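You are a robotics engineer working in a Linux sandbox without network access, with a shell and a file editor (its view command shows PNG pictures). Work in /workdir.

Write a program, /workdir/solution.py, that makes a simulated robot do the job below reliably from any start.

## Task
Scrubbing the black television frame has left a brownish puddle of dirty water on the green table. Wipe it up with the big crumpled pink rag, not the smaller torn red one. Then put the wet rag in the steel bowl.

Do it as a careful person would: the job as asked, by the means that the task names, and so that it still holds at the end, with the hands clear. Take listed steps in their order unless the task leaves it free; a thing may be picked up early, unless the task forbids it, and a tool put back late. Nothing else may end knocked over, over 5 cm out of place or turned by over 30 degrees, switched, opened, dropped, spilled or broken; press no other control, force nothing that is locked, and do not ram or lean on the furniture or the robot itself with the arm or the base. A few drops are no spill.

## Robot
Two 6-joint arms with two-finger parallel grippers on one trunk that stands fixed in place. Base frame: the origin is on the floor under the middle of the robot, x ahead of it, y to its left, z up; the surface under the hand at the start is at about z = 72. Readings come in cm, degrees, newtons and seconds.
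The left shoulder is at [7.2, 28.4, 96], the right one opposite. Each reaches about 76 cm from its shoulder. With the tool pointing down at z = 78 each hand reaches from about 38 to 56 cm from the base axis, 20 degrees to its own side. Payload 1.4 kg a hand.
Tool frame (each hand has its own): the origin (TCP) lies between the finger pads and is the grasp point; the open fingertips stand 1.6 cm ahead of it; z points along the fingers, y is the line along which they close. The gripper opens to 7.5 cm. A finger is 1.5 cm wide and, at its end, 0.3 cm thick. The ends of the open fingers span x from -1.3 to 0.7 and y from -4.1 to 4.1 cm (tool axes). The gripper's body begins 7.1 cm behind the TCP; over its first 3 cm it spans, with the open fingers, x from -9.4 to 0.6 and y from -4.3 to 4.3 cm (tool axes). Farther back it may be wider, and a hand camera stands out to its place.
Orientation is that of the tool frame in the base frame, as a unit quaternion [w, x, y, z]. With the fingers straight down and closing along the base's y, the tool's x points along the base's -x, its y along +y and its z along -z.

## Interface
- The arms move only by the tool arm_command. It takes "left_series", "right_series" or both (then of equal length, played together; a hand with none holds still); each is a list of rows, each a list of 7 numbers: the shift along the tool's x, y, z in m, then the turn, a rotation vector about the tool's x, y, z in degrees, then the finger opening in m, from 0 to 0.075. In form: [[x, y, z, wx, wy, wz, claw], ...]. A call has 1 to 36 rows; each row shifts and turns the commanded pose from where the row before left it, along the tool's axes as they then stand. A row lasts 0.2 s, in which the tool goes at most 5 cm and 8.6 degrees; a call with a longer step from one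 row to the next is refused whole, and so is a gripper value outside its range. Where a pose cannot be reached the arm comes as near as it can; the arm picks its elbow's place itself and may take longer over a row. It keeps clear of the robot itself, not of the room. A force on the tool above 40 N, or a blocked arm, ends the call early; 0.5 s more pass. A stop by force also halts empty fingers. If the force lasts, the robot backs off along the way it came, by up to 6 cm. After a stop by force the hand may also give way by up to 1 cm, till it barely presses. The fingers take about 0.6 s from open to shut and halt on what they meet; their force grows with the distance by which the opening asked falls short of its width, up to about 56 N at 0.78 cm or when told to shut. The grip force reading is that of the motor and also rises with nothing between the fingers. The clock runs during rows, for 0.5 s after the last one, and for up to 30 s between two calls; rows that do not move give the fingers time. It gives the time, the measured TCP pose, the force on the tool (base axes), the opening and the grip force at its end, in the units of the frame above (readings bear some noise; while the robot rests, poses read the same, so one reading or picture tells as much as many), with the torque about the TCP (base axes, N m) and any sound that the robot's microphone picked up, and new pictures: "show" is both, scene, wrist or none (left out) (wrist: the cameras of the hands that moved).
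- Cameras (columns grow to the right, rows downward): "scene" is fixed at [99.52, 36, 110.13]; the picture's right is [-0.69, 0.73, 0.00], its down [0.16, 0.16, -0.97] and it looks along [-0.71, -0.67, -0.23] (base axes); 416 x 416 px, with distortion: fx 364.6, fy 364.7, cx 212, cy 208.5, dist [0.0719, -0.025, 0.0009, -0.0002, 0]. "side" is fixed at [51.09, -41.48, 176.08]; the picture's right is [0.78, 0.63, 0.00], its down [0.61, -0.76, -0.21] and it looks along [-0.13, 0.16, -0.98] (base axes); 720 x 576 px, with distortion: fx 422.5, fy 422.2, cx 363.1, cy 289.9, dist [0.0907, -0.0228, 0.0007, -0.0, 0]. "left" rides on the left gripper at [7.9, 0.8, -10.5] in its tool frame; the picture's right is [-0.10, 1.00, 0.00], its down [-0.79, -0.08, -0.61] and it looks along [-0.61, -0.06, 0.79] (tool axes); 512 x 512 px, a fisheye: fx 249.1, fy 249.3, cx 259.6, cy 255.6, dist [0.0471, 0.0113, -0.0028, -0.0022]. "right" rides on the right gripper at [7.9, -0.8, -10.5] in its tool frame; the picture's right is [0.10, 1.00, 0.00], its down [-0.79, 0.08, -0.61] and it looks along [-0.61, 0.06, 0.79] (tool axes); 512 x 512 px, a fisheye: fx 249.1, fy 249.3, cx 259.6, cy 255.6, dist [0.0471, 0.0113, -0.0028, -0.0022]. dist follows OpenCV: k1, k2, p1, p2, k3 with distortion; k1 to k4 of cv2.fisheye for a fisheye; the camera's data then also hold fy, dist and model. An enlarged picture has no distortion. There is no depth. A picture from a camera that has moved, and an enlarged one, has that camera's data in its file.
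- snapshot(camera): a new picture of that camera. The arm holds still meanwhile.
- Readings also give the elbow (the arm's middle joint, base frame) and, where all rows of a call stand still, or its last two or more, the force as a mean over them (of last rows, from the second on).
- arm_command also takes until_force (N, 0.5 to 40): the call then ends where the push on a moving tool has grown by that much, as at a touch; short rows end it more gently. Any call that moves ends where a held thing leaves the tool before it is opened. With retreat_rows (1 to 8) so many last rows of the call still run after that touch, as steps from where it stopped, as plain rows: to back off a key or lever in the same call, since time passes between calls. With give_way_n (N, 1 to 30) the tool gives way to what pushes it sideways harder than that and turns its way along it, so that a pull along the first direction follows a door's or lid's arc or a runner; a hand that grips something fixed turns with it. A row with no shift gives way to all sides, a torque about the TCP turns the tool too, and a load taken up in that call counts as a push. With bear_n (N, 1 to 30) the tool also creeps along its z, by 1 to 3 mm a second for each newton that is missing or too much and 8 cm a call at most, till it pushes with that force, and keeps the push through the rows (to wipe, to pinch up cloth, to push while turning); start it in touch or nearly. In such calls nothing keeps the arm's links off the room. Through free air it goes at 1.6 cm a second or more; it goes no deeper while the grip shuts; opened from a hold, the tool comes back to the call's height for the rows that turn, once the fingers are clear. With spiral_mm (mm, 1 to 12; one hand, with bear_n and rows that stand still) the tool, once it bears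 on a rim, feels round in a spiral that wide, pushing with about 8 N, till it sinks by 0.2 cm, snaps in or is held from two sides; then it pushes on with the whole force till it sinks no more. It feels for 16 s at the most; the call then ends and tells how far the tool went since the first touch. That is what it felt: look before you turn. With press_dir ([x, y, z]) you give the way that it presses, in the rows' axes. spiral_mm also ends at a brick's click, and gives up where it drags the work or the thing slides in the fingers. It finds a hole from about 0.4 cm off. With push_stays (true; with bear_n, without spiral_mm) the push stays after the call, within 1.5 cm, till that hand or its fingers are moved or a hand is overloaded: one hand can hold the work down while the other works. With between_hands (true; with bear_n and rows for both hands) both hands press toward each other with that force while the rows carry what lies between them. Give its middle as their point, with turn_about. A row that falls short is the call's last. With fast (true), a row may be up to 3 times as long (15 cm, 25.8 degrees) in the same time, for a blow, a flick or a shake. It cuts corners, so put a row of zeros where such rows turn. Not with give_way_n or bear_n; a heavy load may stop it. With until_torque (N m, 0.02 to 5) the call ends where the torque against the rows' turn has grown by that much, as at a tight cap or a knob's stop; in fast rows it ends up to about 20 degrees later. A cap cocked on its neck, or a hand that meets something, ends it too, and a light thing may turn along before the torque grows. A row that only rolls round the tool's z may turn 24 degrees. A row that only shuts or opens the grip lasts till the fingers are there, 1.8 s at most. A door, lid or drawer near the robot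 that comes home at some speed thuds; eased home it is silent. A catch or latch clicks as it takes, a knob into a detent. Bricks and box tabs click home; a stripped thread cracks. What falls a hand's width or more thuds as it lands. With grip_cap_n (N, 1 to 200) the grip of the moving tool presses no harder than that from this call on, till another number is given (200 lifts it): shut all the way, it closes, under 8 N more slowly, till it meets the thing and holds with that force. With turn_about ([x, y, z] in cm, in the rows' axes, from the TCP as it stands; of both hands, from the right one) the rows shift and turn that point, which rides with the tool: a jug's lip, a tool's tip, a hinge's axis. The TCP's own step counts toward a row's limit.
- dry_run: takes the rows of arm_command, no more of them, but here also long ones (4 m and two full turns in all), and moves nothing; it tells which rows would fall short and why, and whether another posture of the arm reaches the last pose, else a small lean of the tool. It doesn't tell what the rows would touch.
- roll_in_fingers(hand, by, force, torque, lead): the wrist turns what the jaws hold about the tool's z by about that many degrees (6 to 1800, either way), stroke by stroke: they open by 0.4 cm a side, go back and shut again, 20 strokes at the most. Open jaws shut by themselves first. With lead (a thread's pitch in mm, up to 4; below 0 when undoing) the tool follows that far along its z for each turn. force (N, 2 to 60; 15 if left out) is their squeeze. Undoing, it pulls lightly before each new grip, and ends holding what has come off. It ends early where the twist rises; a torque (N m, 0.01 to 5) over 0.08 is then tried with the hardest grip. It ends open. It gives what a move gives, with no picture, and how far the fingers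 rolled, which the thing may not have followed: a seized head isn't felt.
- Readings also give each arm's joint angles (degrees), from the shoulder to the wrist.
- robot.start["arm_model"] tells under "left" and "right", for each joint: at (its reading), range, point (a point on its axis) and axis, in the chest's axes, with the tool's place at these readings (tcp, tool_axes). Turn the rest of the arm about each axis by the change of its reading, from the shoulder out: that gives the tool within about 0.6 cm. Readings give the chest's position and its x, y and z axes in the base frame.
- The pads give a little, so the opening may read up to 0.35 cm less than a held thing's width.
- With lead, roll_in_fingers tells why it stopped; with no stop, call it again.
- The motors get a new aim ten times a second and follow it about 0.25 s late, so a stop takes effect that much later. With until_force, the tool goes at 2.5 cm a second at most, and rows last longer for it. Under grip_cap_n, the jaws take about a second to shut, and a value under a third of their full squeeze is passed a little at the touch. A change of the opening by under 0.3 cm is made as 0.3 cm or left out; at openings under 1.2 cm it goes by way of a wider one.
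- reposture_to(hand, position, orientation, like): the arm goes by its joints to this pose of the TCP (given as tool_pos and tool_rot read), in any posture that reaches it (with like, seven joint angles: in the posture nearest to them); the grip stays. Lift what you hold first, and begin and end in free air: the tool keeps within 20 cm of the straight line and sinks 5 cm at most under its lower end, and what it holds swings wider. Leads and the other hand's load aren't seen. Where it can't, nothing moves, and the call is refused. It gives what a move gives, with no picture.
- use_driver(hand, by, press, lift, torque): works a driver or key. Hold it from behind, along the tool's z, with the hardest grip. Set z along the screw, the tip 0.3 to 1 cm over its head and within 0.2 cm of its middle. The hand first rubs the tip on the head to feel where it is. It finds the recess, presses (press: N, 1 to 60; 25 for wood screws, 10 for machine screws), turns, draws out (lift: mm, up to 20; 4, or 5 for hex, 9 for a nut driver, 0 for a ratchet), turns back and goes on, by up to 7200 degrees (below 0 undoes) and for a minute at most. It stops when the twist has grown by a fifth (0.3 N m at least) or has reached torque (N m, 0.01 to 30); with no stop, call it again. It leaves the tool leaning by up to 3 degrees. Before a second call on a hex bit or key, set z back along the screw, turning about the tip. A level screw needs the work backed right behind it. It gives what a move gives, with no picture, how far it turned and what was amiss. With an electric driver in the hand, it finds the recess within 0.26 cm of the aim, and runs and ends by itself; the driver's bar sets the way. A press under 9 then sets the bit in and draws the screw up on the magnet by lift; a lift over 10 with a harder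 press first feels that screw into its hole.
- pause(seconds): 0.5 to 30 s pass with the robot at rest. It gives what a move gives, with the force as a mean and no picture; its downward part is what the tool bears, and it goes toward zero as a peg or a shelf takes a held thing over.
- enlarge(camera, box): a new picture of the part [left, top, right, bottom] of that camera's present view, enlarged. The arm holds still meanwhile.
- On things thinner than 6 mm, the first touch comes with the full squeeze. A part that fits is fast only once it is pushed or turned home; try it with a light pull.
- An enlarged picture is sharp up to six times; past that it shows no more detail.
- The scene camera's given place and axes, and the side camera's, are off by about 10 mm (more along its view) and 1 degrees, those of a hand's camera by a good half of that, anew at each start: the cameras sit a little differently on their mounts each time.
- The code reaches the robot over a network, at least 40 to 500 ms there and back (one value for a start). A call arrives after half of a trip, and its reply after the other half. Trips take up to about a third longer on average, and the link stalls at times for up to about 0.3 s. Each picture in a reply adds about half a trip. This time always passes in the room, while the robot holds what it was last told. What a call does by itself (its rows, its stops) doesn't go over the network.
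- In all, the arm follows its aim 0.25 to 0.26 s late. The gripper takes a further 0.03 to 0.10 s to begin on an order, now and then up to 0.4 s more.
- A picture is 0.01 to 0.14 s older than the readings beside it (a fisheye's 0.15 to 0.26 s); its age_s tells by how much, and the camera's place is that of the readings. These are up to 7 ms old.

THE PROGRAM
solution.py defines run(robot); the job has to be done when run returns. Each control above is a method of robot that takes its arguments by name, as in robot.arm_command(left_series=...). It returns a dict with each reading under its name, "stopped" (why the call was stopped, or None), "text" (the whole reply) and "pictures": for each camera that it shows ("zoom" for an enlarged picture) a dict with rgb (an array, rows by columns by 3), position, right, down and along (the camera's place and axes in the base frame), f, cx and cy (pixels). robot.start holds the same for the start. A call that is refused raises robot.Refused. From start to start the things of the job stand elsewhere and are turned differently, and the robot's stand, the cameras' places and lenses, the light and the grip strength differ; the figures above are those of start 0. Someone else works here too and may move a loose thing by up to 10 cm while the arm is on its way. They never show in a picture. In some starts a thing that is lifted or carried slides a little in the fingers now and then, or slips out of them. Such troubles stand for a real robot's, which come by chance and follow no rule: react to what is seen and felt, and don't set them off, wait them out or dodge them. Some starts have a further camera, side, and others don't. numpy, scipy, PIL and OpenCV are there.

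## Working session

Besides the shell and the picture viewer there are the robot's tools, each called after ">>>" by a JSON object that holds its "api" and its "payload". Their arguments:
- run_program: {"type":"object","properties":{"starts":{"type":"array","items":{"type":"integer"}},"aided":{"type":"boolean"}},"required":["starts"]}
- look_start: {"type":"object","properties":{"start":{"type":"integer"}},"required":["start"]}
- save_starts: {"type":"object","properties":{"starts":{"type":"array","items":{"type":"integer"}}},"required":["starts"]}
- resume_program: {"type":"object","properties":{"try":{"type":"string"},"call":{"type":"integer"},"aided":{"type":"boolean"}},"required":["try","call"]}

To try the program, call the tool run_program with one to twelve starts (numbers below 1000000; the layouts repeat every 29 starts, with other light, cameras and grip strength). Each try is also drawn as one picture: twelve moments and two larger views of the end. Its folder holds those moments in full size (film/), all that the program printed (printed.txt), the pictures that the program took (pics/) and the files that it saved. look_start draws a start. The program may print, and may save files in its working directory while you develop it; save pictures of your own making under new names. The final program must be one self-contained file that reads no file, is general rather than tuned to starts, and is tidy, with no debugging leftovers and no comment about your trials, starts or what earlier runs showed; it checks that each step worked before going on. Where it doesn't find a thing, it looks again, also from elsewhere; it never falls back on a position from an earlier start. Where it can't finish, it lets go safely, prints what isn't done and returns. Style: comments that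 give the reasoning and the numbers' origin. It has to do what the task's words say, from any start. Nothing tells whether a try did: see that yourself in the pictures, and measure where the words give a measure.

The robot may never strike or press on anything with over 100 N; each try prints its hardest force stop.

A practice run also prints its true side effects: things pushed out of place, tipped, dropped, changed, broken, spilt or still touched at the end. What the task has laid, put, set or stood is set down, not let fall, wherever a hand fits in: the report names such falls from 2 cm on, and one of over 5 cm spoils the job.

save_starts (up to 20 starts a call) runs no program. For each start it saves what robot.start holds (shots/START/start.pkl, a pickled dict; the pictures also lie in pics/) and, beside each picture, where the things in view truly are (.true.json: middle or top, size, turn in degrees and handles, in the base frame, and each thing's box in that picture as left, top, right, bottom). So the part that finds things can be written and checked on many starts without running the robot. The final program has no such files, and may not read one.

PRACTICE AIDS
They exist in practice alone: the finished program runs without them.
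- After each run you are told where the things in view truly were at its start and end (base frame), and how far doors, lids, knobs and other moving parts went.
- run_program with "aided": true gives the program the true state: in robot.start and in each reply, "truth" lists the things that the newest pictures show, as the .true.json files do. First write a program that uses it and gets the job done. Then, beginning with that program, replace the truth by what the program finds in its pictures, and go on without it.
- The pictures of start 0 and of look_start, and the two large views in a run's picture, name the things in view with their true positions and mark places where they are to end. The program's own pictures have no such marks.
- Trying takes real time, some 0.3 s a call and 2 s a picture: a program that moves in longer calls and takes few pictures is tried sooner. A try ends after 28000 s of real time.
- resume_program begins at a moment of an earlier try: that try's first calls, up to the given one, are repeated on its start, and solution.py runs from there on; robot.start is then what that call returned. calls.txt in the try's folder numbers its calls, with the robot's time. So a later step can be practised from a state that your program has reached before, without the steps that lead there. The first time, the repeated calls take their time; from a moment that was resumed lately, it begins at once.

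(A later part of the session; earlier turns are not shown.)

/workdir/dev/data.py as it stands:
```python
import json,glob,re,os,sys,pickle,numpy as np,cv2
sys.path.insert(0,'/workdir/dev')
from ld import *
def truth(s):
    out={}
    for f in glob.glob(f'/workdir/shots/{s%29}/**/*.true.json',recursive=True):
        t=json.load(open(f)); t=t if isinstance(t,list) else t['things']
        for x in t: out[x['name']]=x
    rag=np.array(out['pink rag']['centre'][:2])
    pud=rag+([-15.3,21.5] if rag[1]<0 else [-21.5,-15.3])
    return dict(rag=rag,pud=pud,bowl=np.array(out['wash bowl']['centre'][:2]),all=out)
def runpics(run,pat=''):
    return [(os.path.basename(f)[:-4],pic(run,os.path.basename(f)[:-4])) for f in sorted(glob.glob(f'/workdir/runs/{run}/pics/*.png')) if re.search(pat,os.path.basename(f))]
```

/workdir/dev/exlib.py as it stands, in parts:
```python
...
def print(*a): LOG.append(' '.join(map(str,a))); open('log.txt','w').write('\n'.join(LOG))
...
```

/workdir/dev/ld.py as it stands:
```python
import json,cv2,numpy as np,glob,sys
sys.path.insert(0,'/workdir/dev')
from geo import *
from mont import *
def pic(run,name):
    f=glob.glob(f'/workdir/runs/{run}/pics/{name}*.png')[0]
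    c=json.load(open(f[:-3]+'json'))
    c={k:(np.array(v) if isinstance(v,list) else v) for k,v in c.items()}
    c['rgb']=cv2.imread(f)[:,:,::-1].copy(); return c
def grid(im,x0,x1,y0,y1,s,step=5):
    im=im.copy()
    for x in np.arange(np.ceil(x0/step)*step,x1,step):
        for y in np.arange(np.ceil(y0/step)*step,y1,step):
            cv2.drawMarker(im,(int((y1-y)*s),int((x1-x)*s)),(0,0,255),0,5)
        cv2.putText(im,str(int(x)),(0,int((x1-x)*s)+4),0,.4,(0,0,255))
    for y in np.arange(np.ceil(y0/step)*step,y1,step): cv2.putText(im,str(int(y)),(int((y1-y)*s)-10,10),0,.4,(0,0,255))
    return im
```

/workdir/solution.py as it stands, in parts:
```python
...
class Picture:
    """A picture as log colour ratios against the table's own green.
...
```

View /workdir/dev/m.png

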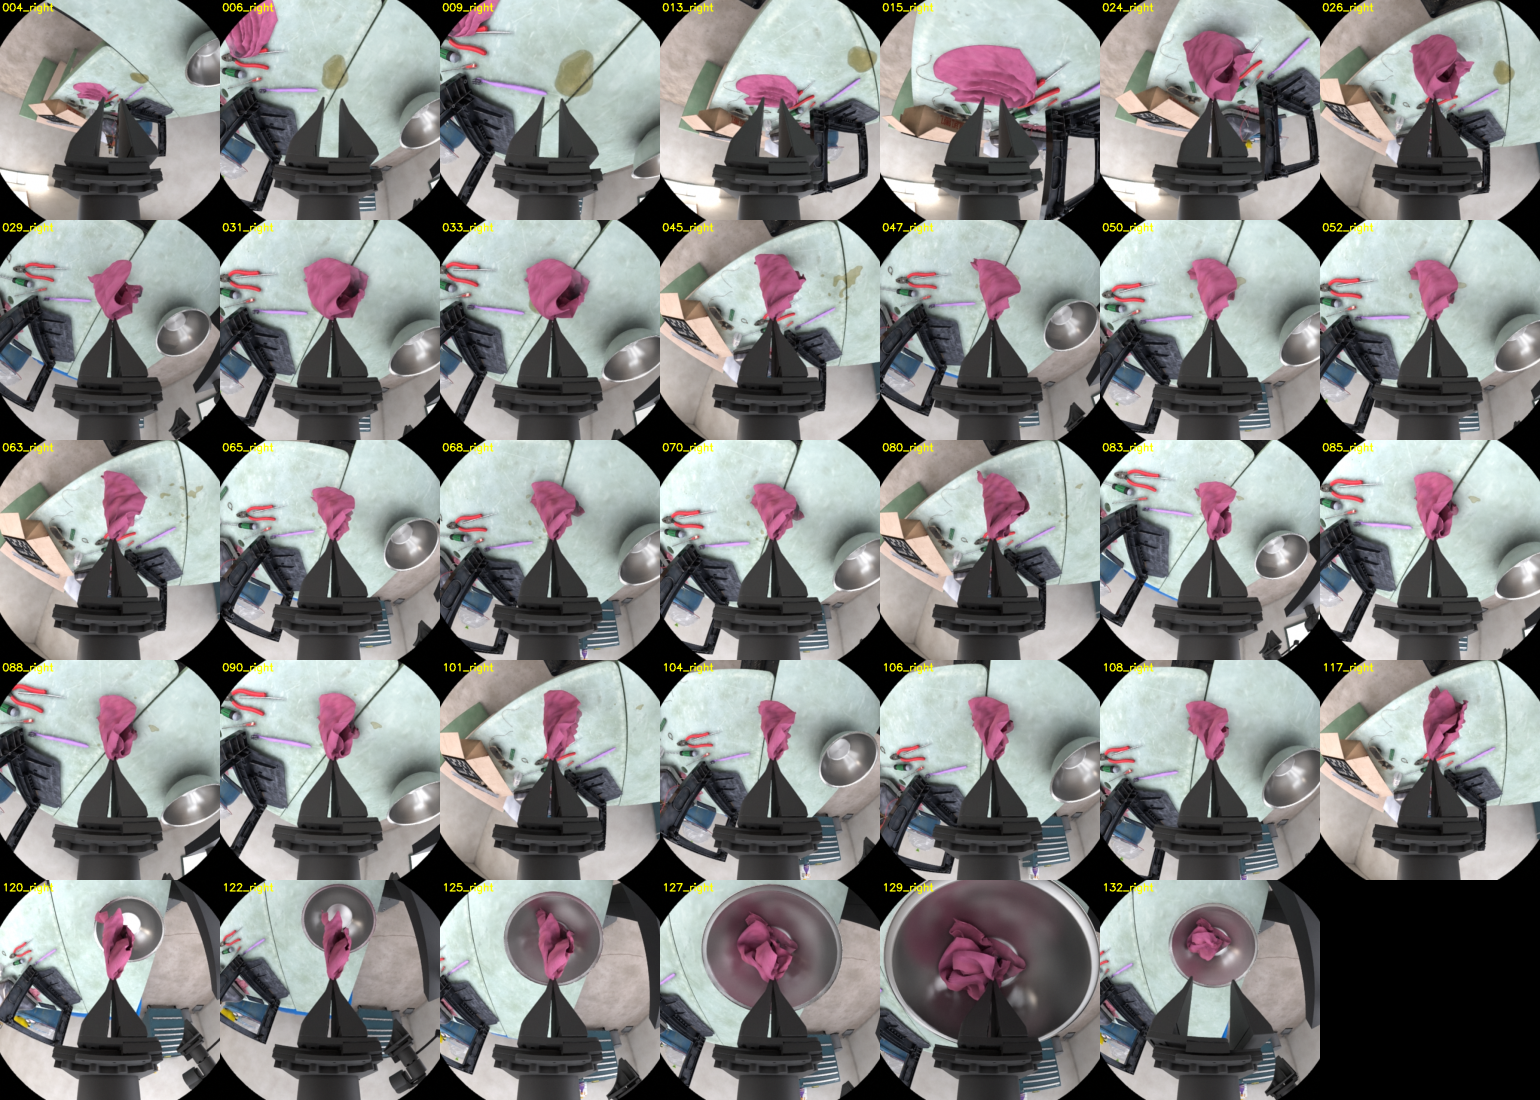

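```bash
cd /workdir && python3 - <<'E'
import sys,glob,importlib.util
sys.path.insert(0,'/workdir/dev')
from data import *
sp=importlib.util.spec_from_file_location('m','/workdir/solution.py');M=importlib.util.module_from_spec(sp);sp.loader.exec_module(M)
for d in sorted(glob.glob('/workdir/runs/014_*')):
    run=d.split('/')[-1]; s=''
    for n,c in runpics(run):
        if n.startswith('000') or 'along' not in c: continue
        t=M.Picture(c).tones[185:230,235:290]
        hue=np.degrees(np.arctan2(t[...,1],t[...,0]))
        s+='H' if ((hue>20)&(hue<40)&(np.hypot(t[...,0],t[...,1])>.35)).mean()>.15 else '.'
    print(run,s)
E
```

```text
014_start259737 H..HHHHHHHHHHHHHHHHHHHHHHHHHHHHHH.
014_start509080 H..HHHHHHHHHHHHHHHHHHHHH
014_start563880 ...HHHHHHHHHHHHHHHHHHHH
014_start688552 ...HHHHHHHHHHHHHHHHHH.
014_start703697 H..HHHHHHHHHHHHHHHHHHH.
014_start794409 H..HHHHHHHHHHHHHHHHH.
014_start822955 H..HHHHHHHHHHHHHHHHHHHHHH
014_start841720 ...HHHHHHHHHHHHHHH.
014_start855546 ...HHHHHHHHHHHHHHHHH.
014_start876902 H..HHHHHHHHHHHHHHHHH.
014_start879789 ...HHHHHHHHHHHHHHHH..
014_start8826 ...HHHHHHHHHHHHHHHHHHHHH.
```

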